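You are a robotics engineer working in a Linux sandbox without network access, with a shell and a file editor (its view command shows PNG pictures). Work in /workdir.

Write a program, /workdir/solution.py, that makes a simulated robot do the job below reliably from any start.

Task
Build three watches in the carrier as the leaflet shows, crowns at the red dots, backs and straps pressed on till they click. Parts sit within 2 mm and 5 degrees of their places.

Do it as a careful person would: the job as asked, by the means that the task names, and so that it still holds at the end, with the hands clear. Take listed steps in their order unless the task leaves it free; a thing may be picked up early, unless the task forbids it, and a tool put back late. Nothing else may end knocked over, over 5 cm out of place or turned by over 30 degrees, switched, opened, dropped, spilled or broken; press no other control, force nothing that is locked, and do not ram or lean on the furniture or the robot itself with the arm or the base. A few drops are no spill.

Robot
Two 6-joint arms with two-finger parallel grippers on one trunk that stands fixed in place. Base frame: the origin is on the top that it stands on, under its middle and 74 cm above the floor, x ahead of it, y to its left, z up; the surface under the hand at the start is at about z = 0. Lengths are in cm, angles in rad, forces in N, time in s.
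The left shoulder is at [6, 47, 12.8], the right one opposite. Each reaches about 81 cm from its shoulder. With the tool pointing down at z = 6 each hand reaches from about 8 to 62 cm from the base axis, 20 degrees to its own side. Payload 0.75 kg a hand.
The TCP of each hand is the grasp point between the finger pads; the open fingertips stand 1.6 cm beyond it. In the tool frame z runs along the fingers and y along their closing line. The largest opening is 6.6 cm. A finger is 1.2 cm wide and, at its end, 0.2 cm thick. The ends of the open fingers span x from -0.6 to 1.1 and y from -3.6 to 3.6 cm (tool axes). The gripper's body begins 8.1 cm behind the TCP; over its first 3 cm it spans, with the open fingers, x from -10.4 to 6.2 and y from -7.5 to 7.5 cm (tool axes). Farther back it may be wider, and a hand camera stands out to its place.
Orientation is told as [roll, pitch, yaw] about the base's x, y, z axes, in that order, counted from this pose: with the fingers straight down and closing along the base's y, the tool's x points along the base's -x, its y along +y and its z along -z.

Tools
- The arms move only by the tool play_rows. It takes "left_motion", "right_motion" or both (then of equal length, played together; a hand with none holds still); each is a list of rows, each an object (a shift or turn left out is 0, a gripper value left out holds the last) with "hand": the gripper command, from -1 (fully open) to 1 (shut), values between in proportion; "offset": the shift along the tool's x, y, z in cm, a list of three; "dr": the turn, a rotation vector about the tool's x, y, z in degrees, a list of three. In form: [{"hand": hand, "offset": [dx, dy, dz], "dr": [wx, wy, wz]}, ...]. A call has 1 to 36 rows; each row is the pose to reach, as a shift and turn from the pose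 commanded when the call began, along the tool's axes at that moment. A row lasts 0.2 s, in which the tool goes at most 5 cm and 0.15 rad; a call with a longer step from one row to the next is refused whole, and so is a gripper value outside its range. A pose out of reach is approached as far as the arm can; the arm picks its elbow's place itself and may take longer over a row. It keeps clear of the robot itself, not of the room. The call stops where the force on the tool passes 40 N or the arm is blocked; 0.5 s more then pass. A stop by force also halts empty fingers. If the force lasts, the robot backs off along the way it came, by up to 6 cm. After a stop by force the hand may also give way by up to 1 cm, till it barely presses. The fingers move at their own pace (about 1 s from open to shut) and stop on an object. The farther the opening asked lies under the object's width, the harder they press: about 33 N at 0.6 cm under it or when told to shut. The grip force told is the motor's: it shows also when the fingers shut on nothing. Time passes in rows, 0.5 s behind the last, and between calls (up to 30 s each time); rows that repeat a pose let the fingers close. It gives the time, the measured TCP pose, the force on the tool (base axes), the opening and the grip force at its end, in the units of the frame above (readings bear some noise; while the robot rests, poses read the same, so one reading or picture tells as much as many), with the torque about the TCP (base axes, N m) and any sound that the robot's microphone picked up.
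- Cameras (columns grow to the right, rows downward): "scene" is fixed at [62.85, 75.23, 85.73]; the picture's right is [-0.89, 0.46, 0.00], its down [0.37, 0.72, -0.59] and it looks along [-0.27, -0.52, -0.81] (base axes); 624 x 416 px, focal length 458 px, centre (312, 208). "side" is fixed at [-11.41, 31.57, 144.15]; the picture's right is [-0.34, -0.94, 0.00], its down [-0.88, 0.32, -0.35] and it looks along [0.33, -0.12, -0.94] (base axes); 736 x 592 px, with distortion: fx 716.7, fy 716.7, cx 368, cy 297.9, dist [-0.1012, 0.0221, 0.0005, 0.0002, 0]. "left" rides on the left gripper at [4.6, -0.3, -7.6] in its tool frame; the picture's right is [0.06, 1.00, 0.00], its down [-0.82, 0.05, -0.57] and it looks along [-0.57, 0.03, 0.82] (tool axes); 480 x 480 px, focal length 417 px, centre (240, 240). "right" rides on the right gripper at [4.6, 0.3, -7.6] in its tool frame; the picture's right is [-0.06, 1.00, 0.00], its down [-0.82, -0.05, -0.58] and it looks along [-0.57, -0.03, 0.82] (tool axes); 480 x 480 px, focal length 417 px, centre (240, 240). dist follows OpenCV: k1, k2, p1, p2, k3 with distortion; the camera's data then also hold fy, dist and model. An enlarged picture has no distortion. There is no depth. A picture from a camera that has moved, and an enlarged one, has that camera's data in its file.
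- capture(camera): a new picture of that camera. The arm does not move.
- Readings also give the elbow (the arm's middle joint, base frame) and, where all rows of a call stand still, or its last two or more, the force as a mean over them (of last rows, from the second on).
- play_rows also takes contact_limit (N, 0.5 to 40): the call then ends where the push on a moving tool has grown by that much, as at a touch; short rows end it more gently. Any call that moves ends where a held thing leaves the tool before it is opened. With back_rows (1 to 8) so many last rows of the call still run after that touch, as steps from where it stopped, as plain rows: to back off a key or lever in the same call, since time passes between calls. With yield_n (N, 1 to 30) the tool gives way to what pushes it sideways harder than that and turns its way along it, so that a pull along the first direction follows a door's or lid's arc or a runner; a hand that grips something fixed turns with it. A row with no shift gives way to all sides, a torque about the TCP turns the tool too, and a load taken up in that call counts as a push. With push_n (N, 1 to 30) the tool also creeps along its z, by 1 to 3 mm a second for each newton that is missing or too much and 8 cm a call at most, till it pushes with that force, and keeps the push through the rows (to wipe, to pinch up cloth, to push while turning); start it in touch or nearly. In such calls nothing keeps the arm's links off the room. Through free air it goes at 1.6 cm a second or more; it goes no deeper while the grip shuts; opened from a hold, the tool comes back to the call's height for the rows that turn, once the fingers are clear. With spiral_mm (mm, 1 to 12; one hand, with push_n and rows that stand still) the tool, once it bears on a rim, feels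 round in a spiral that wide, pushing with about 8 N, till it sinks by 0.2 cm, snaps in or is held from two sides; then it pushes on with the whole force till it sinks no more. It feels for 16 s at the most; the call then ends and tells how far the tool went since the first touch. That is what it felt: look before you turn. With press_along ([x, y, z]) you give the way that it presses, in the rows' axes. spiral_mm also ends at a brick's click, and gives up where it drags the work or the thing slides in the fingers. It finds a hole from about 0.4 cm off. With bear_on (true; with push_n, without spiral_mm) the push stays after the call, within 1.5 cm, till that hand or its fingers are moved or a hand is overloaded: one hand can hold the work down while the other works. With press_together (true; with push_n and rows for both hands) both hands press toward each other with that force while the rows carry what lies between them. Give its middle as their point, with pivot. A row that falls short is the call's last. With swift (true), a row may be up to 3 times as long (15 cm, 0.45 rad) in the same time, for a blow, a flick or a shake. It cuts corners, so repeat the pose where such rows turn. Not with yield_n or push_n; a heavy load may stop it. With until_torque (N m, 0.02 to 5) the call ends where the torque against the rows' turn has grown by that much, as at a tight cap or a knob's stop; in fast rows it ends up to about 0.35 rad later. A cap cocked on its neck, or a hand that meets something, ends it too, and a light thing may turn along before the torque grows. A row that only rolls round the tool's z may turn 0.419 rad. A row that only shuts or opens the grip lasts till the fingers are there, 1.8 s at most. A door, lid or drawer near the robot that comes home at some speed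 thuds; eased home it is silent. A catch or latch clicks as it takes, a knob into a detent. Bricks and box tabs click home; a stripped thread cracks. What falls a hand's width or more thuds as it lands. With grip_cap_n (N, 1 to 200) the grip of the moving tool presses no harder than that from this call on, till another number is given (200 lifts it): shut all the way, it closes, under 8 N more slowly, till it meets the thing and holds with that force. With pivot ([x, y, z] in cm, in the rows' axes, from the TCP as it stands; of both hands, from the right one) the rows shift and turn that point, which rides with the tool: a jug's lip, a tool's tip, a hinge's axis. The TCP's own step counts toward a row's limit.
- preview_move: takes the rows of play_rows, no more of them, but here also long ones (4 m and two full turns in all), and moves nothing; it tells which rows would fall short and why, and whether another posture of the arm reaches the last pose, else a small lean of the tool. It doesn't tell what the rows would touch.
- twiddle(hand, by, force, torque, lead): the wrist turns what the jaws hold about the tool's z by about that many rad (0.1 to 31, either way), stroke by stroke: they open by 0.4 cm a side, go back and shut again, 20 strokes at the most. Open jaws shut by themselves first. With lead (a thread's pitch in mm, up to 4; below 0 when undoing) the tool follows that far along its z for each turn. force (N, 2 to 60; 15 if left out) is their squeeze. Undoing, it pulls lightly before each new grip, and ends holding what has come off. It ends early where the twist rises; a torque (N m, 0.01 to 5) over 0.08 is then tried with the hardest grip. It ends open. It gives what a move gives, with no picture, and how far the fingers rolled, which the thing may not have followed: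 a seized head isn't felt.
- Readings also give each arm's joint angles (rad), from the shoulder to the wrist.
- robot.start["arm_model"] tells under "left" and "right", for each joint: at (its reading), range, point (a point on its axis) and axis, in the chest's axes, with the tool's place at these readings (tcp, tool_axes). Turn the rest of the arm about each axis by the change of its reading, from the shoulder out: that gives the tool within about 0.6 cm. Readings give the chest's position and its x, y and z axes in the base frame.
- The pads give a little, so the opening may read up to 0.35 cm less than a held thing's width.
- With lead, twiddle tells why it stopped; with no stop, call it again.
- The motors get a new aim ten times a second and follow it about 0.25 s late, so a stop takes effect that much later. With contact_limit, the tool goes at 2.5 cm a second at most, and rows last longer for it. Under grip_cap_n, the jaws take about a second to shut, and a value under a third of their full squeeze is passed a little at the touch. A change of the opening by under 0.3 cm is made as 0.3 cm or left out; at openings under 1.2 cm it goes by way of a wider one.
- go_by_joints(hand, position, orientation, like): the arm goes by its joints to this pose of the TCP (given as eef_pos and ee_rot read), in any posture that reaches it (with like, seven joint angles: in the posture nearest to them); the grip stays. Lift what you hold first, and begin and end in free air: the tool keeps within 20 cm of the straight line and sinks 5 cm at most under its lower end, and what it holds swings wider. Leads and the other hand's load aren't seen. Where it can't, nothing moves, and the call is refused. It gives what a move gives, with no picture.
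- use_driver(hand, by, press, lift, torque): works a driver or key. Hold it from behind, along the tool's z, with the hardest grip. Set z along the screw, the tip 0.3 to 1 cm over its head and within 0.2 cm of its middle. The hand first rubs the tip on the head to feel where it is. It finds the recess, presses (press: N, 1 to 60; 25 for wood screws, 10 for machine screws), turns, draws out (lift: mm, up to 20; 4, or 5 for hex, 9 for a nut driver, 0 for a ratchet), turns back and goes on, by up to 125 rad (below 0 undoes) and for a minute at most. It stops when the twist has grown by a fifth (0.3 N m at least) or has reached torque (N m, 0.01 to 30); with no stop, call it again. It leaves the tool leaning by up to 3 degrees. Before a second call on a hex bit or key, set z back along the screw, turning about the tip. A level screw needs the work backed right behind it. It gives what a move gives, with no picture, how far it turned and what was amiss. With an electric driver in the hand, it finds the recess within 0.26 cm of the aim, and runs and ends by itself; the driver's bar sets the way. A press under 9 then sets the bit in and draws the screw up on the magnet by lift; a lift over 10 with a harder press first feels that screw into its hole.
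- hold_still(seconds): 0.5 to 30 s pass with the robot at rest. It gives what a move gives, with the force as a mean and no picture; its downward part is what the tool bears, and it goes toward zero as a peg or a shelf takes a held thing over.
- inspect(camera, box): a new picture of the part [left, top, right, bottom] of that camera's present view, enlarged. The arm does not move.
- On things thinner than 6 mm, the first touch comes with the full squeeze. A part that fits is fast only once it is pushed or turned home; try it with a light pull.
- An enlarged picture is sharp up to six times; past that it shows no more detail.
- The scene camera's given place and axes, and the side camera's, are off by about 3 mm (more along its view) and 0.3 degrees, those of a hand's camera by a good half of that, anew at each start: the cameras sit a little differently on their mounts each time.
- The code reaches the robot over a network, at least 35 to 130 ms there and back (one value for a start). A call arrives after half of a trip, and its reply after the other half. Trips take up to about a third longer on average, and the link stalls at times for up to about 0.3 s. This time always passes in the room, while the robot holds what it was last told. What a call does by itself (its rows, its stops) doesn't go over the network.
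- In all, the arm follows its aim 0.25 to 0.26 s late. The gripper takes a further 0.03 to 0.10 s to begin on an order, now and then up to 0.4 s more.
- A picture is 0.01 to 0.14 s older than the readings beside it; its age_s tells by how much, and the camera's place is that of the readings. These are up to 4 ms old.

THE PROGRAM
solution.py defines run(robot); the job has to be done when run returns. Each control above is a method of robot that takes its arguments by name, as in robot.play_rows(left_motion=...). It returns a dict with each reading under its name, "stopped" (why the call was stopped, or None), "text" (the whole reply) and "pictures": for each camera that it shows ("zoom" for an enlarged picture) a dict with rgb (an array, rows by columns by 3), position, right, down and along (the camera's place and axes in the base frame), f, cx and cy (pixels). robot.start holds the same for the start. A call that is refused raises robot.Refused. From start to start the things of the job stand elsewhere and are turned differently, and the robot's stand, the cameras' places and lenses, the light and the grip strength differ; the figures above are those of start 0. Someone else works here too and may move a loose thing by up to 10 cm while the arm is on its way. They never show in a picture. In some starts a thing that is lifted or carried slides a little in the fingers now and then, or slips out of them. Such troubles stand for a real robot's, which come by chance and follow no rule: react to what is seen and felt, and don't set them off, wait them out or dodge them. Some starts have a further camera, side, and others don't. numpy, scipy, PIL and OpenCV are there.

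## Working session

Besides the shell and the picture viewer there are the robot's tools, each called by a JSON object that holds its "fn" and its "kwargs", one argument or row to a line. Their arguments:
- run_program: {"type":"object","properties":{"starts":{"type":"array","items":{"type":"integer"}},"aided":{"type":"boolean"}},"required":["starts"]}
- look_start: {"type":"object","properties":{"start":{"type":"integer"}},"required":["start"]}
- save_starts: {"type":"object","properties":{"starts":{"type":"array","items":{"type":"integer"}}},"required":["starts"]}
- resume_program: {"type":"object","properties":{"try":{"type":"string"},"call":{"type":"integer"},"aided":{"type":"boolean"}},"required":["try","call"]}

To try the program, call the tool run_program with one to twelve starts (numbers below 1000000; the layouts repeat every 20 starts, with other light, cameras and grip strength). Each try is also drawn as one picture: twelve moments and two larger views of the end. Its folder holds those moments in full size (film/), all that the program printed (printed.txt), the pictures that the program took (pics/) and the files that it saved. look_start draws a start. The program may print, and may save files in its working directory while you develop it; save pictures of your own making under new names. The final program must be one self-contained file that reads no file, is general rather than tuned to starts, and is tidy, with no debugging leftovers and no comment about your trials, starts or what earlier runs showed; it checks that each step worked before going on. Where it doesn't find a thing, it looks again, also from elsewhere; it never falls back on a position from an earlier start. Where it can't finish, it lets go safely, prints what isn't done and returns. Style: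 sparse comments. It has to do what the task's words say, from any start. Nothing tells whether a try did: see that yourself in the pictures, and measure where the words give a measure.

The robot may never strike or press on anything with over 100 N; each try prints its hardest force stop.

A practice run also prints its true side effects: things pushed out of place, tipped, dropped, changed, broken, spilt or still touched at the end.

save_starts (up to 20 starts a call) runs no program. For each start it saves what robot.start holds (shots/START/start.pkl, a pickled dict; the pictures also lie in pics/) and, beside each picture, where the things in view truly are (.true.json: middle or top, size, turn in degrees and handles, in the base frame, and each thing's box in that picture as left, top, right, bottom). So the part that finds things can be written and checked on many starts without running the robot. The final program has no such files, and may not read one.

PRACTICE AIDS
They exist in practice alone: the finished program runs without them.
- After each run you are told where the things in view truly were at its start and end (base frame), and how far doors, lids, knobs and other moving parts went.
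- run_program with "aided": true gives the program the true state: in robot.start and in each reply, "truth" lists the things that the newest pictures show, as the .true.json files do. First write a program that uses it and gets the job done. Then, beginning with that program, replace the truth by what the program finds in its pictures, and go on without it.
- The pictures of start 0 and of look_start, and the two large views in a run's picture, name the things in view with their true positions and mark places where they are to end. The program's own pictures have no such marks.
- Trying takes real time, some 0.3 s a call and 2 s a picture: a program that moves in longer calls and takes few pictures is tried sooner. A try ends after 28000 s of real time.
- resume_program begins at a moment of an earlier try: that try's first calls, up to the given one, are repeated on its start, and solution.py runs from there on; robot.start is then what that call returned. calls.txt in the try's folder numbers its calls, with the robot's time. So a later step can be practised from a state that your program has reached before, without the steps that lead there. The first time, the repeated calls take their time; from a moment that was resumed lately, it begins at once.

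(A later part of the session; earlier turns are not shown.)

```bash
cd /workdir && cat src/c_stray.py src/d_kin.py src/e_arm.py
```

```text
# ---------------------------------------------------------------- finding a dropped thing

FINE = 6.0
BEARINGS = 16


@lru_cache(None)
def outline(kind, tint):
    """A thing's marks as seen from above: their places round its middle, the way across them and their sort of edge."""
    pic = Picture({'rgb': np.zeros((400, 400, 3)), 'f': 1e3, 'cx': 200, 'cy': 200, 'position': (0, 0, 50),
                   'right': (1, 0, 0), 'down': (0, -1, 0), 'along': (0, 0, -1)})
    middle = bounds(kind).mean(0)
    marks = Marks(pic, [(shape_of(kind, tint), inv(pic.told) @ pose(-middle))], 'plate')
    pick = np.arange(0, len(marks.X), len(marks.X) // 130 + 1)
    sign = np.where(marks.change[:, :1] < 0, -1, 1)
    sorts, sort = np.unique(np.round(2 * marks.change * sign)[pick] + 0.0, axis=0, return_inverse=True)
    return (marks.X - middle)[pick], raised(marks.across * [1, -1] * sign, 0)[pick], sort.ravel(), unit(sorts)


@lru_cache(None)
def attitudes(kind):
    """The turns in which a thing may come to lie."""
    size = np.ptp(bounds(kind), axis=0)
    steepest = np.minimum(0.65, 2.6 / size[1::-1])
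    tilts = [(0, 0, 0)] + [(*(share * steepest * [np.cos(a), np.sin(a)]), 0)
                           for share, count in ((0.55, 6), (1, 8)) for a in np.arange(count) * 2 * np.pi / count]
    count = 4 * int(3 + 2 * size.max())
    return np.array([turn([0, 0, yaw]) @ turn(tilt) for yaw in np.arange(count) * 2 * np.pi / count for tilt in tilts])


def edge_maps(pic, corner, size, sorts):
    """For each sort of edge and each bearing, how clearly a map of the ground shows such an edge near each place."""
    k = np.arange(size) / FINE
    uv = pic.project(apply(inv(pic.eye) @ corner, np.stack(np.meshgrid(k, k, [0.0], indexing='ij'), -1)[:, :, 0]))
    seen = pic.inside(uv) & (cast(pic, pic.blocked, uv.reshape(-1, 2), 'mat')[3] < 0).reshape(size, size)
    seen = cv2.erode(seen.astype(np.uint8), np.ones((5, 5)))
    slopes = np.stack(np.gradient(pic.sample(uv, 1.2), axis=(0, 1)), 2)
    angles = np.arange(BEARINGS) * 2 * np.pi / BEARINGS
    maps = []
    for change in sorts:
        slope = slopes @ change
        steep = norm(slope, axis=-1)
        clear = seen * np.tanh(steep / 14) * (steep / (norm(slopes, axis=(2, 3)) + 1))
        maps.append([cv2.dilate((100 * clear * np.maximum(unit(slope) @ [np.cos(a), np.sin(a)], 0) ** 6).astype(np.int16),
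                                disc_kernel(1)) for a in angles])
    return maps


def likely_poses(pic, kind, tint, xy, reach, most=8):
    """The poses of a thing's middle, within reach of xy, at which its edges match the picture best."""
    X, across, sort, sorts = outline(kind, tint)
    rim, span = int(1.6 * FINE * norm(X, axis=1).max()) + 2, int(2 * reach * FINE)
    middle = np.array([*xy, 1.4])
    corner = pose(middle - np.array([1, 1, 0]) * (rim + span / 2) / FINE)
    maps = edge_maps(pic, corner, span + 2 * rim, sorts)
    ray = middle - pic.eye[:3, 3]
    onto = np.c_[np.eye(2), -ray[:2] / ray[2]]
    best, which = np.zeros((span, span), np.int16), np.zeros((span, span), int)
    for index, R in enumerate(attitudes(kind)):
        at = np.clip(np.round(X @ (onto @ R).T * FINE).astype(int) + rim, 0, 2 * rim)
        way = across[:, :2] @ inv((onto @ R)[:, :2])
        bearing = np.round(np.arctan2(way[:, 1], way[:, 0]) / (2 * np.pi) * BEARINGS).astype(int)
        score = np.zeros_like(best)
        for (i, j), s, b in zip(at.tolist(), sort.tolist(), bearing.tolist()):
            score += maps[s][b][i:i + span, j:j + span]
        np.copyto(which, index, where=score > best)
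        np.maximum(best, score, out=best)
    peaks = np.argwhere((best == cv2.dilate(best, disc_kernel(3))) & (best > 25 * len(X)))
    for i, j in sorted(peaks, key=lambda at: -best[at[0], at[1]])[:most]:
        if DEBUG: DEBUG.note = best[i, j] / len(X)
        yield corner @ pose(((i + rim) / FINE, (j + rim) / FINE, 0), attitudes(kind)[which[i, j]])


def strays(pic, kind, tint, xy, reach=11):
    """Where the picture may show a dropped thing, lying anyhow near xy, each as (pose, merit)."""
    shape, middle = shape_of(kind, tint), pose(bounds(kind).mean(0))
    for at in likely_poses(pic, kind, tint, xy, reach):
        fits = [fit(pic, shape, inv(pic.eye) @ at @ flat(yaw=yaw) @ inv(middle), [1, 1, 1, 0.2, 0.2, 0.2], pic.blocked, 'plate',
                    0.3 * pic.f / norm((at - pic.eye)[:3, 3]), 5.5) for yaw in (0, np.pi)]
        f, like = max(((f, Likeness(pic, [(shape, f.M)] + pic.blocked)) for f in fits), key=lambda pair: pair[0].share + pair[1].match)
        T = pic.eye @ f.M
        signed = like.signed(kind) if kind in SIGNS else tint in like.colours and strap_length_fits(pic, kind, f.M, like.colours, tint)
        merit = f.share + like.match + 0.3 * signed
        ok = like.shown > 0.7 and like.tint(tint) == tint and abs((T @ middle)[2, 3] - 1.5) < 3.5 and T[2, 2] > 0.5
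        if DEBUG: DEBUG(kind, tint, ok, f, like, pic, signed)
        if ok and merit > 1.1:
            yield T, merit


# ---------------------------------------------------------------- arms

JOINTS = [0, 1, 3, 4, 5, 6]
TIP = pose((0.25, 0, 1.6))


def read_pose(reply, side):
    return pose(reply[side + '_eef_pos'], Rotation.from_euler('xyz', reply[side + '_ee_rot']).as_matrix() @ DOWN)


def apart(A, B):
    """The shift and turn (base axes) that lead from pose A to pose B."""
    return np.r_[B[:3, 3] - A[:3, 3], turn_of(B[:3, :3] @ A[:3, :3].T)]


class Chain:
    def __init__(self, start, side):
        model = start['arm_model'][side]
        chest = pose(start['chest position'], np.array(start['chest axes']).T)
        self.at = np.array(model['at'])[JOINTS]
        self.limits = np.array(model['range'])[JOINTS]
        self.points = apply(chest, np.array(model['point'])[JOINTS])
        self.axes = unit(np.array(model['axis'])[JOINTS]) @ chest[:3, :3].T
        u, _, vt = np.linalg.svd(np.array(model['tool_axes']).T)
        self.tool = chest @ pose(model['tcp'], u @ vt)
        self.shoulder = self.points[1]

    def forward(self, q):
        T, points, axes = np.eye(4), [], []
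        for point, axis, R in zip(self.points, self.axes, turn(self.axes * (q - self.at)[:, None])):
            points.append(apply(T, point))
            axes.append(T[:3, :3] @ axis)
            T = T @ pose(point - R @ point, R)
        T = T @ self.tool
        return T, np.c_[np.cross(axes, T[:3, 3] - np.array(points)), axes].T

    def solve(self, goal, q):
        """The joint angles near q that give goal, or None."""
        q = np.array(q, float)
        scale = np.array([1, 1, 1, 20, 20, 20.0])
        for _ in range(40):
            T, J = self.forward(q)
            miss, J = apart(T, goal) * scale, J * scale[:, None]
            if norm(miss) < 1e-4:
                return q
            dq = np.linalg.solve(J.T @ J + 0.05 * np.eye(6), J.T @ miss)
            q += dq * min(1, 0.4 / np.abs(dq).max())
        return None


OPEN = 6.6
STIFFNESS = np.array([215, 215, 215, 27, 27, 27.0])


class Trouble(Exception):
    """A step did not work."""


class Missing(Trouble):
    """A thing is nowhere to be seen."""


def lifted(T, height):
    return pose((0, 0, height)) @ T


def upright(x, y, z, yaw=0.0):
    return flat(x, y, z, yaw) @ pose(R=DOWN)


class Arm:
    """One arm. Its hand pose is that of the point between the fingertips, levelled by what its camera has seen."""

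    def __init__(self, robot, side):
        self.robot, self.side = robot, side
        self.sign = 1 if side == 'left' else -1
        self.chain = Chain(robot.start, side)
        self.levels, self.carriers, self.mounts = [], [], []
        self.trim = np.zeros((2, 6))
        self.sent = self.held = self.grasp = self.width = None
        self.parked, self.clicks = False, 0
        self.take(robot.start)
        self.socket = inv(Picture(robot.start['pictures'][side]).told) @ self.read
        self.mount = self.socket @ TIP

    def listen(self, reply):
        self.clicks += bool(re.search('heard:.*(snap|click)', reply.get('text', '')))
        return reply

    def take(self, reply):
        self.reply = self.listen(reply)
        self.opening, self.squeeze = reply[self.side + '_opening'], reply[self.side + '_grip_force']
        self.note(read_pose(reply, self.side), np.array(reply[self.side + '_joint angles'])[JOINTS])
        return reply

    def note(self, read, joints):
        q = self.chain.solve(read, joints)
        self.read, self.q = read, joints if q is None else q

    # The readings are off by a tilt that changes slowly from place to place.

    def level(self, at):
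        if not self.levels:
            return np.eye(3)
        known = np.array(self.levels)
        weight = 1 / (((known[:, :2] - at[:2]) ** 2).sum(1) + 1) ** 2
        return turn([*(weight @ known[:, 2:] / weight.sum()), 0])

    def learn(self, pic, M):
        """Level the hand by a thing that lies flat, at M in the picture; gives the thing's pose."""
        tip = self.read @ TIP
        up = (tip @ inv(self.mount) @ M)[:3, 2]
        self.levels = [k for k in self.levels if norm(k[:2] - tip[:2, 3]) > 5]
        self.levels.append(np.r_[tip[:2, 3], np.arcsin([up[1], -up[0]])])
        pic.eye = self.hand @ inv(self.mount)
        T = pic.eye @ M
        return flat(*T[:3, 3], yaw_of(T))

    @property
    def hand(self):
        tip = self.read @ TIP
        return pose(tip[:3, 3], self.level(tip[:3, 3]) @ tip[:3, :3])

    def reading_for(self, hand):
        return pose(hand[:3, 3], self.level(hand[:3, 3]).T @ hand[:3, :3]) @ inv(TIP)

    def carrier(self, near=None):
        """The carrier's pose as this arm saw it from the nearest place."""
        at = (self.hand if near is None else near)[:3, 3]
        return min(self.carriers, key=lambda k: norm(k[0] - at))[1]

    def note_carrier(self, T):
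        at = self.hand[:3, 3]
        self.carriers = [k for k in self.carriers if norm(k[0] - at) > 5] + [(at, T)]

    def span(self, T):
        return norm((T[:3, 3] - self.chain.shoulder)[:2])

    def joints_for(self, hand):
        """The joint angles for a hand pose, with the wrist rolled the least from where it is; None if there are none."""
        goal = self.reading_for(hand)
        out = goal[:3, 3] - self.chain.shoulder
        base = -self.sign * np.arctan2(out[1], out[0])
        bend = np.interp(self.span(goal), [15, 35, 50, 58], [0, 1, 2, 3])
        seed = [base, 0.4 * bend - 0.4, 2.5 - 0.6 * bend, 0, 1.0 + 0.2 * bend,
                wrap(base + self.sign * yaw_of(goal @ pose(R=DOWN)))]
        q = self.chain.solve(goal, seed)
        if q is None:
            return None
        q[5] = wrap(q[5])
        return q if (q > self.chain.limits[:, 0] + 0.03).all() and (q < self.chain.limits[:, 1] - 0.03).all() else None

    def friction(self, q):
        """How far each joint's aim must lead it to slide it down and to slide it up."""
        r = self.span(self.chain.forward(q)[0])
        down = [-2.5, np.interp(r, [20, 33, 45, 57], [-19, -33, -41, -51]), -14, -2, -4, -3]
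        up = [3, np.interp(r, [20, 33, 45, 57], [3, -2, -5, -8]), 2, 3, 3, 3]
        return np.array([down, up]) * 1e-3 + self.trim

    def anchor(self):
        """Make the commanded pose a known one; the hand is in free air."""
        goal = lifted(self.read, 1.0)
        self.take(self.robot.go_by_joints(
            hand=self.side, position=goal[:3, 3].tolist(), like=list(self.reply[self.side + '_joint angles']),
            orientation=Rotation.from_matrix(goal[:3, :3] @ DOWN).as_euler('xyz').tolist()))
        self.sent = goal

    def play(self, aims, opening=None, **options):
        """Play rows through the joint aims."""
        rows, last = [], self.sent
        for T in (self.chain.forward(q)[0] for q in aims):
            step = apart(last, T)
            count = int(max(norm(step[:3]) / 4.8, norm(step[3:]) / 0.145)) + 1
            for k in range(1, count + 1):
                rows.append(pose(last[:3, 3] + step[:3] * k / count, turn(step[3:] * k / count) @ last[:3, :3]))
            last = T
        for k in range(0, len(rows), 36):
            motion = [step_of(inv(self.sent) @ T) for T in rows[k:k + 36]]
            self.sent = rows[k:k + 36][-1]
            self.send(motion, opening, **options)
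            if self.reply['stopped']:
                self.sent = None
                break
        return self.reply

    def send(self, steps, opening=None, **options):
        rows = [{'offset': [float(v) for v in s[:3]], 'dr': np.degrees(s[3:]).tolist()} for s in steps]
        if opening is not None:
            rows[0]['hand'] = float(np.clip(1 - opening / 3.3, -1, 1))
        return self.take(self.robot.play_rows(**{self.side + '_motion': rows}, **options))

    def fingers(self, opening, **options):
        self.send([np.zeros(6)] * 2, opening, **options)

    def follow(self, path, opening=None):
        """Run through the joint angles of path, with the aims led against sag and friction."""
        path = np.vstack([self.q, path])
        lead = np.clip(np.diff(path, axis=0) / 3e-4, -1, 1)
        bands = np.array([self.friction(q) for q in path[1:]])
        aims = path[1:] + bands.mean(1) + lead * (bands[:, 1] - bands[:, 0]) / 2
        self.play([aims[0] - path[1] + path[0], *aims, aims[-1], path[-1] + bands[-1].mean(0)], opening)
        if self.sent is None:
            raise Trouble('the %s arm was stopped: %s' % (self.side, self.reply['stopped']))
        return lead[-1]

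    def travel(self, goal, height=7.0, opening=None):
        """Go up to height, across and down to the hand pose goal."""
        end = self.joints_for(goal)
        if end is None:
            raise Trouble('the %s arm cannot reach %s' % (self.side, np.round(goal[:3, 3])))
        if self.sent is None:
            self.anchor()
        self.parked = False
        here, there = self.read[:3, 3], self.reading_for(goal)[:3, 3]
        up, down = max(0, height - self.hand[2, 3]), max(0, height - goal[2, 3])
        count = int(max(norm(there - here) / 3.0, abs(end[5] - self.q[5]) / 0.1)) + 3
        across = (1 - np.cos(np.linspace(0, np.pi, count + 1)[1:])) / 4 + np.linspace(0, 0.5, count + 1)[1:]
        plan = [(0, up * s) for s in np.linspace(0, 1, int(np.ceil(up / 2.5)) + 1)[1:]]
        plan += [(s, up + (down - up) * s) for s in across]
        plan += [(1, down * s) for s in np.linspace(1, 0, int(np.ceil(down / 2)) + 1)[1:]]
        path, keep = [], min(self.span(self.read), self.span(goal), 22)
        for s, rise in plan:
            q = self.q + s * (end - self.q)
            T = pose(here + s * (there - here) + [0, 0, rise], self.chain.forward(q)[0][:3, :3])
            out = (T[:3, 3] - self.chain.shoulder) * [1, 1, 0]
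            T[:3, 3] += unit(out) * max(0, keep - norm(out))
            found = self.chain.solve(T, q)
            path.append(np.clip(q if found is None else found, *(self.chain.limits + [0.02, -0.02]).T))
        self.follow(path, opening)
        if norm(self.hand[:3, 3] - goal[:3, 3]) > 2.5:
            self.sent = None
            raise Trouble('the %s arm fell short' % self.side)

    def step(self, goal, learn=True):
        """One straight move to the hand pose goal. The elbow, which is coarse, is spared where a slight lean will do."""
        target = self.reading_for(goal)
        T, J = self.chain.forward(self.q)
        miss = apart(self.read @ TIP, target @ TIP)
        J[:3] += np.cross(J[3:].T, T[:3, :3] @ TIP[:3, 3]).T
        use, weight = [0, 1, 4, 5], np.array([1, 1, 1, 0.3, 0.3, 4])
        change = np.zeros(6)
        change[use] = np.linalg.lstsq(J[:, use] * weight[:, None], miss * weight, rcond=None)[0]
        if norm(miss[:3]) > 0.6 or norm((J @ change - miss)[3:]) > 0.016:
            q = self.chain.solve(target, self.q)
            if q is None:
                raise Trouble('the %s arm cannot reach' % self.side)
            change = q - self.q
        change *= np.abs(change) * np.maximum(norm(J[:3], axis=0), 3) > [0.02, 0.04, 0.02, 0.02, 0.02, 0.02]
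        count = int(max(norm(miss[:3]) / 1.0, norm(miss[3:]) / 0.06)) + 1
        end = self.q + change
        lead = self.follow([self.q + change * k / count for k in range(1, count + 1)])
        if learn:
            short = np.clip(end - self.q, -0.005, 0.005)
            self.trim += short * np.where(np.outer([-1, 1], lead) > 0, 0.25, 0.06 * (lead != 0))
            self.trim = np.clip(self.trim, -0.008, 0.008)

    def settle(self, goal, across=0.15, height=0.2, tries=3, learn=True):
        for k in range(tries + 1):
            miss = apart(self.hand, goal)
            if norm(miss[:2]) < across and abs(miss[2]) < height and norm(miss[3:]) < 0.02:
                return True
            if k < tries:
                self.step(goal, learn)
        return False

    def press(self, point, forces, sway=0.0):
        """Press straight down at a point of the hand, with each force in turn until it clicks.
        With sway, the wrist adds a sideways push that goes round."""
        T, J = self.chain.forward(self.q)
        J = J[:3] + np.cross(J[3:].T, T[:3, :3] @ apply(TIP, point)).T
        give = 0.01 * self.level(self.hand[:3, 3]) @ J / STIFFNESS
        band = self.friction(self.q)
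        rest = self.q + band.mean(0)
        slide = rest + [0, np.ptp(band[:, 1]) / 2, 0, 0, 0, 0]
        angles = np.arange(16 if sway else 0) * np.pi / 4
        circle = sway * np.c_[np.cos(angles), np.sin(angles)] @ give[:2] * [1, 0, 0, 1, 1, 0]
        last, clicks = 0, self.clicks
        for force in forces:
            ramp = [slide - give[2] * f for f in (*np.arange(last, force, 3), force)]
            self.play([*ramp, *(ramp[-1] + circle), ramp[-1], ramp[-1]])
            last = force
            if self.clicks > clicks or self.sent is None or self.reply[self.side + '_contact_force'][2] > 34:
                break
        if self.sent is not None:
            self.play([rest - give[2] * last * s for s in (0.75, 0.5, 0.25, 0, 0)])

    def look(self):
        pic = Picture(self.listen(self.robot.capture(camera=self.side))['pictures'][self.side])
        self.note(pic.told @ self.socket, self.q)
        if len(self.mounts) < 3 and self.opening > 6.4:
            told = self.socket @ TIP
            found = max((fit(pic, finger_shape(OPEN), told @ pose((0, 0, z)), [0.3] * 3 + [0.003] * 3, slide=25,
                             reach=16, fingers=True) for z in (-0.3, 0.3)), key=lambda f: f.count)
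            if found.share > 0.75:
                self.mounts.append(step_of(inv(told) @ found.M))
                self.mount = told @ step_pose(np.median(self.mounts, 0))
        pic.eye = self.hand @ inv(self.mount)
        pic.blocked = [(finger_shape(self.opening, 8), self.mount)]
        return pic

    def enlarge(self, pic, at, size):
        """An enlarged picture, size cm wide, round the point at of pic's camera."""
        half = int(np.clip(size / 2 * pic.f / at[2], 42, 200))
        u, v = np.clip(np.round(pic.project(at)), half, pic.size - half).astype(int).tolist()
        reply = self.listen(self.robot.inspect(camera=self.side, box=[u - half, v - half, u + half, v + half]))
        zoom = Picture(reply['pictures']['zoom'])
        zoom.eye, zoom.blocked = pic.eye, pic.blocked
        return zoom
```

```bash
cd /workdir && sed -n 1,360p src/g_job.py
```

```text
# ---------------------------------------------------------------- the job

class Hold:
    """A way to grip a part: the fingertips' place and turn on it, its width there, and whether it can be seated so."""

    def __init__(self, point, yaw, width, cost=0.0, seats=True):
        self.hand, self.width, self.cost, self.seats = upright(*point, np.radians(yaw)), width, cost, seats


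class Kind:
    """How a kind of part is handled. entry and release are heights over the seat; play is the leeway sideways."""

    def __init__(self, side, ground, z, base, seat, room, squeeze, entry, release, play, top, holds):
        self.side, self.ground, self.z = side, ground, z
        self.base, self.seat = base, pose(seat)
        self.room, self.squeeze, self.top, self.holds = room, squeeze, top, holds
        self.entry, self.release, self.play = entry, release, play


def strap_holds(*places):
    return [Hold((0, y, 0.25), yaw, 2.2, 0.7 * k + 2 * (yaw < 0), k < 2) for k, y in enumerate(places) for yaw in (90, -90)]


KINDS = {
    'case': Kind('left', 'mat', 0.0, None, (0, 0, 0.035), 1.0, 10, 0.36, (-0.1, 0.15), 0.15, None,
                 [Hold((0, 0, 0.58), yaw, 4.6, yaw / 1800) for yaw in (0, 180)]
                 + [Hold((0, y, 0.58), yaw, 3.9, 1.5) for yaw in (90, -90) for y in (-0.95, 0.95)]),
    'board': Kind('left', 'tray', 1.3, 'case', (0, 0, 0.325), 0.32, 8, 0.75, (0.45, 0.78), 0.15, (0, -0.2, 0.12),
                  [Hold((0, y, 0.12), yaw, 2.6, 0.1 * (yaw < 0) + 1.5 * (k > 0))
                   for k, y in enumerate((-0.35, 0.35, -1.05)) for yaw in (90, -90)]),
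    'cell': Kind('left', 'tray', 1.3, 'board', (0, -0.35, 0.12), 0.9, 6, 0.3, (-0.1, 0.1), 0.07, (0, 0, 0.35),
                 [Hold((0, 0, 0.18), yaw, 2.1, 0.1 * (yaw < 0)) for yaw in (90, -90)]
                 + [Hold((0, 0, 0.18), yaw, 2.5, 1.0, False) for yaw in (0, 180)]),
    'back': Kind('right', 'tray', 1.3, 'case', (0, 0, 0.78), 0.9, 8, 0.3, (0.0, 0.3), 0.12, (0, 0, 0.6),
                 [Hold((0, 0, 0.12), yaw, 3.8 if yaw % 180 else 4.5, 0.1 * k) for k, yaw in enumerate((180, 0, 90, -90))]),
    'buckle': Kind('right', 'tray', 1.0, 'case', (0, -2.35, 0.325), 1.0, 10, 0.63, (0.0, 0.4), 0.15, (0, -0.35, 0.6),
                   strap_holds(-3.1, -4.3, -1.8, -5.6)),
    'holed': Kind('right', 'tray', 1.0, 'case', (0, 2.35, 0.325), 1.0, 10, 0.63, (0.0, 0.4), 0.15, (0, 0.35, 0.6),
                  strap_holds(1.8, 5.0, 3.4, 7.0)),
}
PRESSED = ('back', 'buckle', 'holed')
ENLARGED = {'cell': ((0, 0, 0.4), 3.2)}
SPARE = {'case': (-8.6, 8.6), 'board': (-9.6, -6.5, 8.6), 'cell': (-10, -6.5, 8.6), 'back': (-9.4, -6.5, 8.6),
         'buckle': (-3.3, 14.5), 'holed': (-12.0, 2.8)}
VIEWS = {'left': [(38, 20, 0), (36, 44, 0), (17, 14, -90), (17, 33, -150), (53, 42, 0), (30, 58, 40), (26, 28, 0),
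                  (29, 3, 0), (14, 0, -90), (46, 30, 0), (20, 64, 90)],
         'right': [(27, -24, 0), (28, -44, 0), (22, -33, 30), (36, -34, 0), (36, -50, 0), (24, -14, 0), (34, -16, 0),
                   (20, -48, 60), (20, -24, 60), (28, -60, -30), (29, -3, 0)]}
BODY = np.array([[x, k * y, -z] for k in (-1, 0, 1) for x, y, z in (
    (-10.6, 3, 10), (-10.6, 3, 16), (-6.5, 5, 10), (-2.5, 7.5, 10), (2.5, 7.5, 10), (6.5, 2.5, 10))])
LYING = [0.2, 0.2, 0.005, 0.002, 0.002, 0.05]
CARRY = 5.5
ATTEMPTS = 14


def leaning(hand, degrees):
    return hand @ pose(R=turn([0, -np.radians(degrees), 0]))


def heading_of(hand):
    return np.arctan2(-hand[0, 1], hand[1, 1])


def fingertips(openings):
    """Points that the ends of the fingers take up at these openings, with a small margin."""
    return np.array([[x * (1 + 0.6 * up), k * (opening / 2 + thick * (0.22 + 0.4 * up)), 0.02 - up] for opening in openings
                     for k in (-1, 1) for x in (-0.6, -0.2, 0.2, 0.6) for thick in (0, 1) for up in (0, 0.25, 0.6, 1.2)])


class Part:
    def __init__(self, name, lane, tint):
        self.name, self.kind, self.lane = name, KINDS[name], lane
        self.tint = tint if tints_of(name)[0] else None
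        self.label = '%s of the %s watch' % (name + ' strap' * (name in ('buckle', 'holed')), tint)
        self.shape = shape_of(name, self.tint)
        self.at = self.base = None
        self.trail, self.tried = [], []
        self.done = self.clicked = False
        self.touches = 0

    @property
    def seat(self):
        return (pose((self.lane, 0, 0)) if self.base is None else self.base.at) @ self.kind.seat

    def on_plate(self, x=0.0, y=0.0):
        droop = {'buckle': 0.018, 'holed': -0.018}.get(self.name, 0)
        return pose((x, y, PLATE - 3 * abs(droop)), turn([droop, 0, 0]))

    def lose(self, *places):
        self.at, self.trail = None, [np.array(xy[:2]) for xy in places]

    def fault(self):
        """How far it is from its seat: sideways, in height, in tilt and in yaw."""
        off = inv(self.seat) @ self.at
        return norm(off[:2, 3]), off[2, 3], tilt_of(off), abs(yaw_of(off))

    def seated(self):
        """Whether it lies in its seat, or on it if it has yet to be pressed."""
        side, height, tilt, yaw = self.fault()
        if self.name in PRESSED:
            return side < 0.22 and height < (0.24 if self.name == 'back' else 0.4) and tilt < 0.12 and yaw < 0.07
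        return side < 0.17 and height < 0.13 and tilt < 0.06 and yaw < 0.07

    def lies_level(self):
        """Whether its height is known, because it lies on the plate or on the floor of its seat."""
        return (self.seated() and self.name not in PRESSED) or (tilt_of(self.at) < 0.09 and self.at[2, 3] < PLATE + 0.3)

    def home(self):
        if self.name in PRESSED:
            return self.seated() and (self.clicked or (self.touches >= 3 and self.fault()[1] < 0.07))
        # A cell may hang too little to show, so it is always rubbed down.
        return self.seated() and (self.touches > 0 or self.name != 'cell')

    def caught(self):
        """Whether it hangs on the rim of its seat."""
        side, height, tilt, yaw = self.fault()
        return self.kind.top is not None and side < 0.3 and height < self.kind.entry + 0.1 and tilt < 0.3 and yaw < 0.15


class Job:
    def __init__(self, robot):
        self.arms = {side: Arm(robot, side) for side in ('left', 'right')}
        self.Refused = robot.Refused
        self.parts, self.shots, self.gone = [], [], []
        self.carrier = self.shape = None
        self.fresh = {side: list(views) for side, views in VIEWS.items()}

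    def other(self, arm):
        return self.arms['right' if arm.side == 'left' else 'left']

    # ------------------------------------------------------------ moving about

    def hazard(self, arm, hand):
        """How far the gripper's body would come into the room of the leaflet, the pole or the arm's own foot."""
        x, y, z = apply(hand, BODY).T
        depth = [6 - np.hypot(x, y), 11 - norm(np.c_[x, y] - arm.chain.shoulder[:2], axis=1)]
        if self.carrier is not None:
            depth.append(np.minimum(x - self.carrier[0, 3] - 21.5 - 0.55 * z, 36 - np.abs(y)) / 3)
        return 2 * max(0, np.max(depth))

    def strain(self, arm, hand, rise=3.0):
        """How awkward a hand pose is for an arm."""
        q = arm.joints_for(hand) if arm.span(hand) < 67 else None
        if q is None or (rise and arm.joints_for(lifted(hand, rise)) is None):
            return np.inf
        return (5 * max(0, 1.25 - q[2]) ** 2 + 12 * max(0, 0.9 - q[2]) + 4 * max(0, abs(q[5]) - 2.7)
                + self.hazard(arm, hand))

    def park(self, arm):
        if not arm.parked:
            self.go(arm, upright(26, 42 * arm.sign, 20), alone=False)
            arm.parked = True

    def go(self, arm, goal, opening=None, height=CARRY, alone=True):
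        if alone:
            self.park(self.other(arm))
        if self.carrier is not None and (norm(apart(arm.hand, goal)[:3]) > 12 or norm(apart(arm.hand, goal)[3:]) > 0.6):
            # Beside the leaflet the hand comes and goes without turning.
            for T in (arm.hand, goal):
                if T[0, 3] > self.carrier[0, 3] + 18:
                    via = pose((self.carrier[0, 3] + 11, T[1, 3] + 3 * arm.sign, max(T[2, 3], height)), T[:3, :3])
                    if arm.joints_for(via) is not None:
                        arm.travel(via, height, opening)
        arm.travel(goal, height, opening)

    def view(self, arm, x, y, heading, height):
        """The best hand pose from which to look at a place, or None."""
        options = []
        for swing in np.radians([0, 30, -30, 60, -60, 90, -90, 135, -135, 180]):
            for lean in (0, 12, -12):
                hand = leaning(upright(0, 0, height, heading + swing), lean)
                eye, ray = (hand @ inv(arm.mount))[:3, 3], hand[:3, :3] @ [-0.45, 0, 1]
                hand[:2, 3] = (x, y) - (eye + ray * (1.2 - eye[2]) / ray[2])[:2]
                options.append((self.strain(arm, hand, 0) + 0.8 * abs(swing) + lean / 30, hand))
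            if min(cost for cost, _ in options) < 0.8 * abs(swing) + 0.3:
                break
        cost, hand = min(options, key=lambda option: option[0])
        return hand if cost < 8 else None

    def shoot(self, arm, x, y, heading, height=23.0):
        hand = self.view(arm, x, y, heading, height)
        if hand is None:
            return None
        self.go(arm, hand, OPEN)
        pic = arm.look()
        pic.found, pic.arm = {}, arm
        self.shots.append(pic)
        return pic

    # ------------------------------------------------------------ the carrier

    def find_carrier(self):
        plain = shape_of('carrier', ('other',) * 3)
        labels = [[], [], []]
        for arm in (self.arms['right'], self.arms['left']):
            places = [(30, 3 * arm.sign), (30, 14 * arm.sign), (22, 5 * arm.sign), (38, 5 * arm.sign), (30, -6 * arm.sign)]
            if self.carrier is not None:
                places.insert(0, apply(self.carrier, (-4 * arm.sign, 0, 0))[:2])
            for x, y in places:
                pic = self.shoot(arm, x, y, 0.0, 19.0)
                nests = detect(pic, 'nest', 'plate', 1.4, -np.pi / 2) if pic else []
                fits = [fit(pic, plain, inv(pic.eye) @ T @ pose((-lane, 0, 0)), [1, 1, 1, 0.06, 0.06, 0.06], pic.blocked,
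                            reach=16) for _, T, _ in nests[:2] for lane in LANES]
                best = best_of(fits)
                if best.share > 0.7:
                    self.carrier = arm.learn(pic, best.M)
                    arm.note_carrier(self.carrier)
                    for seen, lane in zip(labels, LANES):
                        like = Likeness(pic, [(shape_of('nest', 'pink'), best.M @ pose((lane, 0, 0)))] + pic.blocked)
                        if like.shown > 0.5 and 'pink' in like.colours:
                            seen.append((like.rosy['pink'], like.colours['pink'].sum() / like.colours['gold'].sum()))
                    if arm.side == 'right' or all(labels):
                        break
        if not (all(labels) and all(arm.carriers for arm in self.arms.values())):
            raise Trouble('the carrier was not found')
        rosy, light = np.array([np.max(seen, 0) for seen in labels]).T
        pink = rosy.argmax()
        black = min((k for k in range(3) if k != pink), key=lambda k: light[k])
        self.prepare(tuple('pink' if k == pink else 'black' if k == black else 'white' for k in range(3)))

    def prepare(self, tints):
        self.tints, self.shape = tints, shape_of('carrier', tints)
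        # Pink goes first, since in a glare it may pass for white.
        for name, kind in KINDS.items():
            for k in sorted(range(3), key=lambda k: tints[k] != 'pink'):
                part = Part(name, LANES[k], tints[k])
                part.base = next((p for p in self.parts if p.lane == part.lane and p.name == kind.base), None)
                self.parts.append(part)

    def scene(self, arm, pic, M, but=None):
        """All that a picture shows, with the carrier at M."""
        things = [(p.shape, M @ p.at) for p in self.parts if p.at is not None and p is not but]
        if arm.held not in (None, but):
            things.append((arm.held.shape, arm.mount @ arm.grasp))
        return things + [(self.shape, M)] * (but is not self) + pic.blocked

    def sight(self, arm, rough=False):
        """Look at the carrier and at what the hand holds; gives the picture, with the carrier's pose in it."""
        pic = arm.look()
        M = inv(pic.eye) @ arm.carrier()
        if rough:
            fits = []
            for slide in (30, 60):
                fits.append(fit(pic, self.shape, M, [1, 1, 1, 0.06, 0.06, 0.06], self.scene(arm, pic, M, self), 'mat', slide, 16))
                if fits[-1].share > 0.6:
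                    break
            M = best_of(fits).M
        if arm.held:
            self.check_grasp(arm, pic, self.scene(arm, pic, M, arm.held))
        f = fit(pic, self.shape, M, [1, 1, 1, 0.03, 0.03, 0.03], self.scene(arm, pic, M, self), slide=8, reach=5.5)
        if f.share < 0.4 or f.count * f.share < 25:
            raise Trouble('the carrier is not where it was')
        arm.note_carrier(arm.learn(pic, f.M))
        pic.M = f.M
        return pic

    def locate(self, arm, pic, part, M, doubt, others, ground, slide):
        """Fit a part that is expected at M in the picture, or within slide px of that."""
        reach = 5.5 if slide < 12 else 11
        if part.name in ENLARGED:
            middle, size = ENLARGED[part.name]
            at = apply(M, middle)
            zoom = arm.enlarge(pic, at, size + 2 * slide * at[2] / pic.f)
            pic, slide, reach = zoom, slide * zoom.f / pic.f, 1.5 * reach
        return fit(pic, part.shape, M, doubt, others, ground, slide, reach)

    def check_grasp(self, arm, pic, others):
        """Fit the held part, which can only slide and turn between the pads."""
        part = arm.held

        def attempt(pitch, loose, slide):
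            grasp = pose(R=turn([0, pitch, 0])) @ arm.grasp
            R, p = inv(grasp)[:3, :3], inv(grasp)[:3, 3]
            spread = np.block([[R, np.cross(p, R.T).T], [np.zeros((3, 3)), R]])
            spread *= [0.1 * loose, 0.03, 0.1 * loose, 0.008, 0.02 * loose, 0.008]
            return self.locate(arm, pic, part, arm.mount @ grasp, spread @ spread.T, others, 'plate', slide)

        if arm.opening < arm.width - 0.4:
            raise Trouble('the %s has slipped from the fingers' % part.label)
        best = attempt(0, 1, 0)
        if best.share < 0.75:
            rival = best_of(attempt(pitch, 5, 30) for pitch in (0, 0.12, -0.12, 0.3, -0.3, 0.55, -0.55))
            if rival.count * rival.share > 1.3 * best.count * best.share:
                best = rival
        if best.share < 0.4:
            raise Trouble('the %s is not in the fingers as it was' % part.label)
        arm.grasp = inv(arm.mount) @ best.M

    def measure(self, arm, pic, part, doubt, slide=8):
        """Fit a part that lies on the carrier; says whether it showed."""
        f = self.locate(arm, pic, part, pic.M @ part.at, doubt, self.scene(arm, pic, pic.M, part), 'plate', slide)
        if f.share > 0.5 and f.count > 25:
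            part.at = inv(pic.M) @ f.M
            return True
        return False

    def shift_watch(self, arm, pic, lane):
        """The case has some play in its nest, and what is in it goes along."""
        case, *inside = [p for p in self.parts if p.lane == lane and p.done]
        before = case.at
        if self.measure(arm, pic, case, [0.1, 0.1, 0.003, 0.001, 0.001, 0.02]):
            for part in inside:
                part.at = case.at @ inv(before) @ part.at

    # ------------------------------------------------------------ finding a part

    def sightings(self, pic, part, lost=False):
        """Where a picture shows such a part as it was laid out or, if it is lost, lying anyhow."""
        key = part.name, lost
        if key not in pic.found:
            heading = None if lost or part.name == 'case' else yaw_of(self.carrier)
            grounds = (('mat', 0.0), ('plate', 1.1), ('tray', 1.1)) if lost else ((part.kind.ground, part.kind.z),)
            pic.found[key] = [s for ground, z in grounds for s in detect(pic, part.name, ground, z, heading)]
        age = self.shots.index(pic)
        for tint, T, _ in sorted(pic.found[key], key=lambda s: -s[2]):
            printed = part.name != 'case' and T[0, 3] > self.carrier[0, 3] + 21 and abs(T[1, 3]) < 40
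            gone = any(name == part.name and when > age and norm(T[:2, 3] - xy) < 3 for name, xy, when in self.gone)
            known = any(p.name == part.name and p.at is not None and norm(apart(self.on_carrier(pic.arm, p.at), T)[:2]) < 2
                        for p in self.parts)
            if tint == part.tint and not (printed or gone or known):
                T = T if tilt_of(T) > 0.17 else flat(*T[:3, 3], yaw_of(T))
                if part.name == 'back' and abs(wrap(yaw_of(T) - yaw_of(self.carrier))) > np.pi / 2:
                    T = T @ flat(yaw=np.pi)
                yield T

    def guesses(self, part):
        """Where the part may lie: where it was lost, else as seen before, else in new pictures, at last from all sides."""
        side = part.kind.side
        for heading in np.radians([0, 70, -70]):
            for xy in part.trail:
                arm = min(self.arms.values(), key=lambda arm: norm(xy - arm.chain.shoulder[:2]))
                pic = self.shoot(arm, *xy, heading, 18.0)
                if pic:
                    seen = [*self.sightings(pic, part), *self.sightings(pic, part, True)]
                    yield from sorted((T for T in seen if norm(T[:2, 3] - xy) < 16), key=lambda T: norm(T[:2, 3] - xy))
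        if not part.trail:
            for pic in self.shots[::-1]:
                if pic.arm.side == side:
                    yield from self.sightings(pic, part)
            while self.fresh[side]:
                x, y, heading = self.fresh[side].pop(0)
                pic = self.shoot(self.arms[side], x, y, np.radians(heading))
                if pic:
                    yield from self.sightings(pic, part)
        views = [(arm, x, y, np.radians(h)) for arm in self.arms.values() for x, y, h in VIEWS[arm.side]]
        for arm, x, y, heading in sorted(views, key=lambda view: view[0].side != side):
            pic = self.shoot(arm, x, y, heading + 0.25, 20.0)
            if pic:
                yield from self.sightings(pic, part)
                yield from self.sightings(pic, part, True)

    def find(self, part):
        """The pose of a part, checked from close by; None if it lies on the carrier, where its place is noted."""
        for guess in self.guesses(part):
            plan = self.plan(part, lambda arm: guess)
            if plan is None:
                continue
            arm, _, grip, _ = plan
```

```bash
cd /workdir && sed -n 360,700p src/g_job.py
```

```text
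            arm, _, grip, _ = plan
            middle = apply(guess, bounds(part.name).mean(0))
            self.gone.append((part.name, guess[:2, 3], len(self.shots)))
            pic = self.shoot(arm, *middle[:2], heading_of(guess @ grip), 15.0 if part.name == 'holed' else 13.0)
            for lost in (False, True) if pic else ():
                seen = [T for T in self.sightings(pic, part, lost) if part.tint or norm(apart(T, guess)[:2]) < 4]
                if seen:
                    T = min(seen, key=lambda T: norm(apart(T, guess)[:2]))
                    self.gone.append((part.name, T[:2, 3], len(self.shots)))
                    at = inv(arm.carrier()) @ T
                    x, y, _ = apply(at, bounds(part.name).mean(0))
                    if abs(x) > 12.5 or abs(y - 1.2) > 13.6:
                        return T
                    part.at = at
                    self.go(arm, lifted(T @ grip, 3.0), OPEN)
                    return self.inspect(arm, part, rough=True)
            if not part.trail:
                part.lose(middle)
                return self.find(part)
        raise Missing('the %s was not found' % part.label)

    # ------------------------------------------------------------ planning

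    def on_carrier(self, arm, at):
        return arm.carrier(self.carrier @ at) @ at

    def spare_places(self, part):
        taken = [apply(p.at, bounds(p.name).mean(0)) for p in self.parts if p.at is not None and not p.done and p is not part]
        spots = [part.on_plate(x, y) for x in (-4, 4) for y in SPARE[part.name]]
        return [T for T in spots if all(norm(apply(T, bounds(part.name).mean(0)) - at) > 7 for at in taken)] or spots

    def room(self, part, hold):
        """How much wider than the part the fingers can come down beside it; 0 if something is in their way."""
        if part.at is None:
            return part.kind.room if hold not in part.tried else min(part.kind.room, 0.5)
        things = [(self.shape, np.eye(4))] + [(p.shape, p.at) for p in self.parts if p.at is not None and p is not part]
        for room in (part.kind.room, 0.5, 0.32):
            points = apply(lifted(part.at @ hold.hand, 0.06), fingertips((hold.width + 0.1, hold.width + room + 0.1)))
            if room <= part.kind.room and not any(shape.holds(apply(inv(T), points)).any() for shape, T in things):
                return room
        return 0

    def best_grip(self, arm, holds, poses):
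        best = np.inf, None, None
        for hold, price in holds:
            for lean in (0, 6, -6, 12, -12, 18, -18):
                grip, cost = leaning(hold.hand, lean), price + (lean / 19) ** 2
                for T in poses:
                    if cost < best[0]:
                        cost += self.strain(arm, T @ grip)
                if cost < best[0]:
                    best = cost, hold, grip
        return best

    def plan(self, part, where):
        """The arm, hold and grip for a part that lies at where(arm), and the spare place, if it cannot go to its seat."""
        holds = [(hold, hold.cost + 1.2 * part.tried.count(hold) + 8 * (self.room(part, hold) == 0)) for hold in part.kind.holds]
        holds.sort(key=lambda pair: pair[1])
        options = [(*self.best_grip(arm, [pair for pair in holds if pair[0].seats], [where(arm), self.on_carrier(arm, part.seat)]),
                    arm, None) for arm in self.arms.values()]
        if min(option[0] for option in options) > 1.2:
            usual = [(hold, hold.cost) for hold in part.kind.holds if hold.seats]
            for spot in self.spare_places(part):
                more = min(self.best_grip(arm, usual, [self.on_carrier(arm, T) for T in (spot, part.seat)])[0]
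                           for arm in self.arms.values()) + (1.2 if part.at is None else 4)
                for arm in self.arms.values() if more < min(option[0] for option in options) else ():
                    cost, hold, grip = self.best_grip(arm, holds, [where(arm), self.on_carrier(arm, spot)])
                    options.append((cost + more, hold, grip, arm, spot))
        cost, hold, grip, arm, spot = min(options, key=lambda option: option[0])
        return (arm, hold, grip, spot) if cost < 40 else None

    # ------------------------------------------------------------ handling

    def servo(self, arm, observe, goal, across, low, high, tries=4, learn=True, spare=0.0):
        """Move until a look shows the hand at goal(): within across sideways (at the last try spare more), and between
        low and high over it."""
        sink = 0
        for left in range(tries)[::-1]:
            arm.settle(lifted(goal(), -sink), across * 0.7, min(-low, high) * 0.7, 3 if learn else 1, learn)
            observe()
            point = arm.grasp if arm.held else np.eye(4)
            miss = apart(goal() @ point, arm.hand @ point)
            if (norm(miss[:2]) < across + spare * (left == 0) and low < miss[2] < high and abs(miss[5]) < 0.025
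                    and norm(miss[3:5]) < 0.05):
                return True
            if not learn and miss[2] > high:
                sink = min(0.25, sink + 0.7 * miss[2])
        return False

    def pick(self, arm, part, hold, grip, T):
        """Take a part that lies about at T."""
        kind, room = part.kind, self.room(part, hold) or 0.32
        where = [T]

        def observe(rough=False):
            if part.at is not None:
                pic = self.sight(arm, rough)
                doubt = LYING if part.lies_level() else [0.2, 0.2, 0.1, 0.02, 0.02, 0.05]
                if not self.measure(arm, pic, part, doubt, 15 if rough else 8):
                    part.lose(where[0][:, 3])
                    raise Trouble('the %s is not where it was put' % part.label)
                where[0] = arm.carrier() @ part.at
                return
            pic = arm.look()
            tilt = 0.04 if rough else 0.015
            f = max((self.locate(arm, pic, part, inv(pic.eye) @ where[0], [1, 1, 1, tilt, tilt, 0.1], pic.blocked, ground,
                                 35 if rough else 10) for ground in grounds), key=lambda f: f.share)
            if f.share < 0.5:
                raise Trouble('the %s is not where it was seen' % part.label)
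            where[0] = pic.eye @ f.M if tilt_of(pic.eye @ f.M) > 0.13 else arm.learn(pic, f.M)

        grounds = ('mat', 'tray') if part.trail else (kind.ground,)
        part.trail = [apply(T, bounds(part.name).mean(0))[:2]]

        def goal(height):
            return where[0] @ lifted(grip, height)

        clear = bounds(part.name)[1, 2] - grip[2, 3] + 0.35
        self.go(arm, goal(3.0), min(OPEN, hold.width + 2.5))
        observe(True)
        part.tried.append(hold)
        arm.fingers(hold.width + room)
        close = min(0.15, room / 4)
        if not self.servo(arm, observe, lambda: goal(clear), close, -0.25, 0.4, spare=0.05):
            raise Trouble('the hand did not come to rest over the %s' % part.label)
        sink = 0.08 if part.name == 'board' else 0
        if not self.servo(arm, observe, lambda: goal(-sink), close + 0.12, -0.15, 0.1 + sink, 3, False):
            raise Trouble('the fingers did not get down round the %s' % part.label)
        grasp = inv(arm.hand) @ where[0]
        arm.fingers(0, grip_cap_n=kind.squeeze)
        if abs(arm.opening - hold.width + 0.05) > 0.25:
            arm.fingers(hold.width + room)
            raise Trouble('the fingers missed the %s' % part.label)
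        square = np.zeros(6)
        square[1] = -(grasp @ grip)[1, 3]
        square[[3, 5]] = -turn_of(grasp @ grip)[[0, 2]]
        arm.held, arm.grasp, arm.width = part, step_pose(square) @ grasp, arm.opening
        part.at, part.tried, part.touches, part.clicked = None, [], 0, False
        arm.step(lifted(arm.hand, 1.5), False)

    def put(self, arm, spot):
        """Set the held part into its seat, or onto a spare place of the carrier."""
        part, kind = arm.held, arm.held.kind
        first, width, clicks = arm.grasp, arm.opening, arm.clicks

        def goal(height):
            at = part.seat if spot is None else spot
            return lifted(self.on_carrier(arm, at), height) @ inv(arm.grasp)

        def observe(rough=False):
            self.sight(arm, rough)
            slid = step_of(arm.grasp @ inv(first))
            if spot is None and (abs(slid[0]) > 0.6 or abs(slid[4]) > 0.2):
                raise Trouble('the %s has slid in the fingers' % part.label)

        self.go(arm, goal(3.0))
        observe(True)
        for attempt in range(4):
            if spot is None:
                entry, (low, high), across, play = kind.entry, kind.release, 0.08, kind.play
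                if part.name == 'cell':
                    # The fingertips come to rest on the board's frame.
                    low, high = np.add(kind.release, max(0.1, 0.33 - inv(arm.grasp)[2, 3]))
            else:
                entry, (low, high), across, play = 0.8, (-0.2, 0.3), 0.25, 0.35
            aim = (low + high) / 2
            self.servo(arm, observe, lambda: goal(entry + 0.25), across, -0.2, 0.25)
            if self.servo(arm, observe, lambda: goal(aim), play, low - aim, high - aim + 0.05 * attempt, 3, False, 0.04 * attempt):
                break
        else:
            raise Trouble('the %s did not go down into its place' % part.label)
        at = inv(arm.carrier()) @ arm.hand @ arm.grasp
        inside = spot is None and part.name in ('board', 'cell')
        arm.fingers(width + (0.32 if inside else 0.8))
        if inside and part.name == 'board':
            # The open fingers would lift the case; they close again over the board, which has dropped into it.
            arm.fingers(width - 0.4)
            if arm.opening > width - 0.15:
                arm.fingers(0)
                raise Trouble('the %s did not drop into the case' % part.label)
        elif inside and arm.squeeze > 3:
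            arm.fingers(arm.opening + 0.3)
        at[2, 3] = (part.seat if spot is None else spot)[2, 3] + 0.12 * (spot is None and part.name in PRESSED)
        part.at, part.clicked, arm.held = at, arm.clicks > clicks, None
        arm.step(lifted(arm.hand, 1.5), False)
        self.inspect(arm, part, 4.0 if part.name == 'holed' else 1.0)

    def inspect(self, arm, part, back=1.0, rough=False):
        """Look at a part that was let go, from that far back; if it does not show, from elsewhere."""
        here, at = arm.hand, part.at
        for shift, rise in ((-back, 2.0), (1.5 if back > 0 else -2.5, 4.5)):
            hand = flat(*here[:2, 3], here[2, 3] + rise, heading_of(here)) @ pose((shift, 0, 0))
            hand[:3, :3] = here[:3, :3]
            self.go(arm, hand if arm.joints_for(hand) is not None else here, OPEN, 0)
            pic = self.sight(arm, rough)
            if part.base:
                self.shift_watch(arm, pic, part.lane)
            if ((not rough and self.measure(arm, pic, part, [0.2, 0.2, 0.2, 0.05, 0.05, 0.05]))
                    or self.measure(arm, pic, part, [0.5, 0.5, 0.4, 0.2, 0.2, 0.2], 40)):
                break
        else:
            part.lose(apply(self.on_carrier(arm, at), bounds(part.name).mean(0)))
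            raise Trouble('the %s is not where it was let go' % part.label)
        if part.lies_level():
            rest = pose((0, 0, part.seat[2, 3])) if part.seated() else part.on_plate()
            eye = inv(pic.M)[:3, 3]
            ray = part.at[:3, 3] - eye
            part.at = flat(*(eye + ray * (rest[2, 3] - eye[2]) / ray[2])[:2], 0, yaw_of(part.at)) @ rest
            self.measure(arm, pic, part, LYING)

    def touch(self, part, spot, opening, point, forces, sway=0.0):
        """Bring the fingertips down to spot on the carrier and press at a point of it."""
        turns = (0, np.pi) if opening or part.name in ('buckle', 'holed') else np.pi / 2 * np.array([1, -1, 2, 0])
        options = [(self.strain(arm, self.on_carrier(arm, hand)) + (lean / 9) ** 2 + arm.parked
                    + 0.2 * abs(wrap(heading_of(self.carrier @ hand) - heading_of(arm.hand))), arm, hand)
                   for arm in self.arms.values() for yaw in turns for lean in (0, 6, -6, 12, -12)
                   for hand in [spot @ leaning(upright(0, 0, 0, yaw), lean) @ pose((-0.45 * np.sign(lean), 0, 0))]]
        _, arm, hand = min(options, key=lambda option: option[0])

        def goal(height):
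            return lifted(self.on_carrier(arm, hand), height)

        self.go(arm, goal(2.5), opening, 4.5)
        self.sight(arm, True)
        if not self.servo(arm, lambda: self.sight(arm), lambda: goal(0.6), 0.1, -0.2, 0.25, spare=0.1):
            raise Trouble('the hand did not come to rest over the %s' % part.label)
        clicks = arm.clicks
        part.touches += 1
        arm.step(goal(0.1), False)
        arm.press(apply(inv(hand) @ spot, point), forces, sway)
        part.clicked |= arm.clicks > clicks
        self.free(arm)
        arm.step(goal(1.5), False)
        part.at = flat(*part.at[:2, 3], part.seat[2, 3], yaw_of(part.at))
        self.inspect(arm, part, -1.2 if opening else 1.0)

    def nudge(self, part):
        """Rub a part down off the rim of its seat."""
        self.touch(part, flat(*apply(part.at, part.kind.top), yaw_of(part.seat)), 0, (0, 0, 0), (4,), 3.5)

    def press(self, part):
        """Press a back home with the shut fingers, or a strap with one finger while the other holds the watch down."""
        forces = (4, 8, 12, 16, 20, 23, 26, 29, 32)
        if part.name == 'back':
            return self.touch(part, part.seat @ pose(part.kind.top), 0, (0, 0, 0), forces)
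        end, roll = np.sign(part.kind.top[1]), 0.064 + 0.015 * min(part.touches, 2)
        spot = part.seat @ pose((0, -1.97 * end, 0.6 + 2.3 * roll), turn([-roll * end, 0, 0]))
        self.touch(part, spot, 4.4, (0, 1.8 * end, 0), forces)

    def free(self, arm):
        """Get the hand back into free air after a stop."""
        if arm.sent is None:
            for _ in range(4):
                if arm.hand[2, 3] > 4.5:
                    break
                arm.send([np.r_[arm.hand[2, :3] * k, 0, 0, 0] for k in (0.7, 1.4, 2.1, 2.1)])
            arm.anchor()

    def recover(self, blind=False):
        """Lift the hands clear after a fault, and lay down what one still holds."""
        for arm in self.arms.values():
            part, place = arm.held, arm.hand[:2, 3]
            if part:
                for _ in range(4):
                    before = arm.opening
                    arm.fingers(0)
                    if arm.opening > before - 0.03:
                        break
                if arm.opening < 0.1:
                    arm.held, start = None, part.trail[0]
                    part.lose(place + unit(start - place) * min(4, norm(start - place)), (start + place) / 2, start)
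            self.free(arm)
            if arm.hand[2, 3] < 4:
                arm.step(lifted(arm.hand, 1.5), False)
            if arm.held:
                spot = min(self.spare_places(part), key=lambda T: self.strain(arm, self.on_carrier(arm, T) @ inv(arm.grasp))
                           + 0.01 * norm(self.on_carrier(arm, T)[:2, 3] - place))
                if not blind and abs(arm.opening - arm.width) < 0.3:
                    return self.put(arm, spot)
                goal = self.on_carrier(arm, spot) @ inv(arm.grasp)
                goal = goal if self.strain(arm, goal) < 8 else upright(*place, 3.2, heading_of(arm.hand))
                self.go(arm, lifted(goal, 1.5))
                arm.settle(lifted(goal, 0.5), 0.5, 0.25)
                arm.fingers(arm.opening + 1)
                arm.held = None
                part.lose(arm.hand[:, 3])
                arm.step(lifted(arm.hand, 1.5), False)

    def advance(self, part):
        """Take the next step toward getting a part home."""
        T = self.find(part) if part.at is None else None
        if T is None and part.home():
            part.done = True
        elif T is None and part.seated() and part.name in PRESSED and part.touches < 4:
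            self.press(part)
        elif T is None and part.caught() and part.touches < 3:
            self.nudge(part)
        else:
            def where(arm):
                return self.on_carrier(arm, part.at) if T is None else T
            plan = self.plan(part, where)
            if plan is None:
                raise Trouble('the %s is out of reach' % part.label)
            arm, hold, grip, spot = plan
            self.pick(arm, part, hold, grip, where(arm))
            self.put(arm, spot)

    def install(self, part):
        faults = 0
        for _ in range(ATTEMPTS):
            try:
                if faults:
                    self.recover(faults > 1)
                    faults = 0
                self.advance(part)
                if part.done:
                    return
            except Missing as trouble:
                print(trouble)
                return
            except (Trouble, self.Refused) as trouble:
                print(trouble)
                faults += 1
        self.recover(True)

    def run(self):
        self.find_carrier()
        for part in self.parts:
            if part.base is None or part.base.done:
                self.install(part)
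        for arm in self.arms.values():
            self.park(arm)
```

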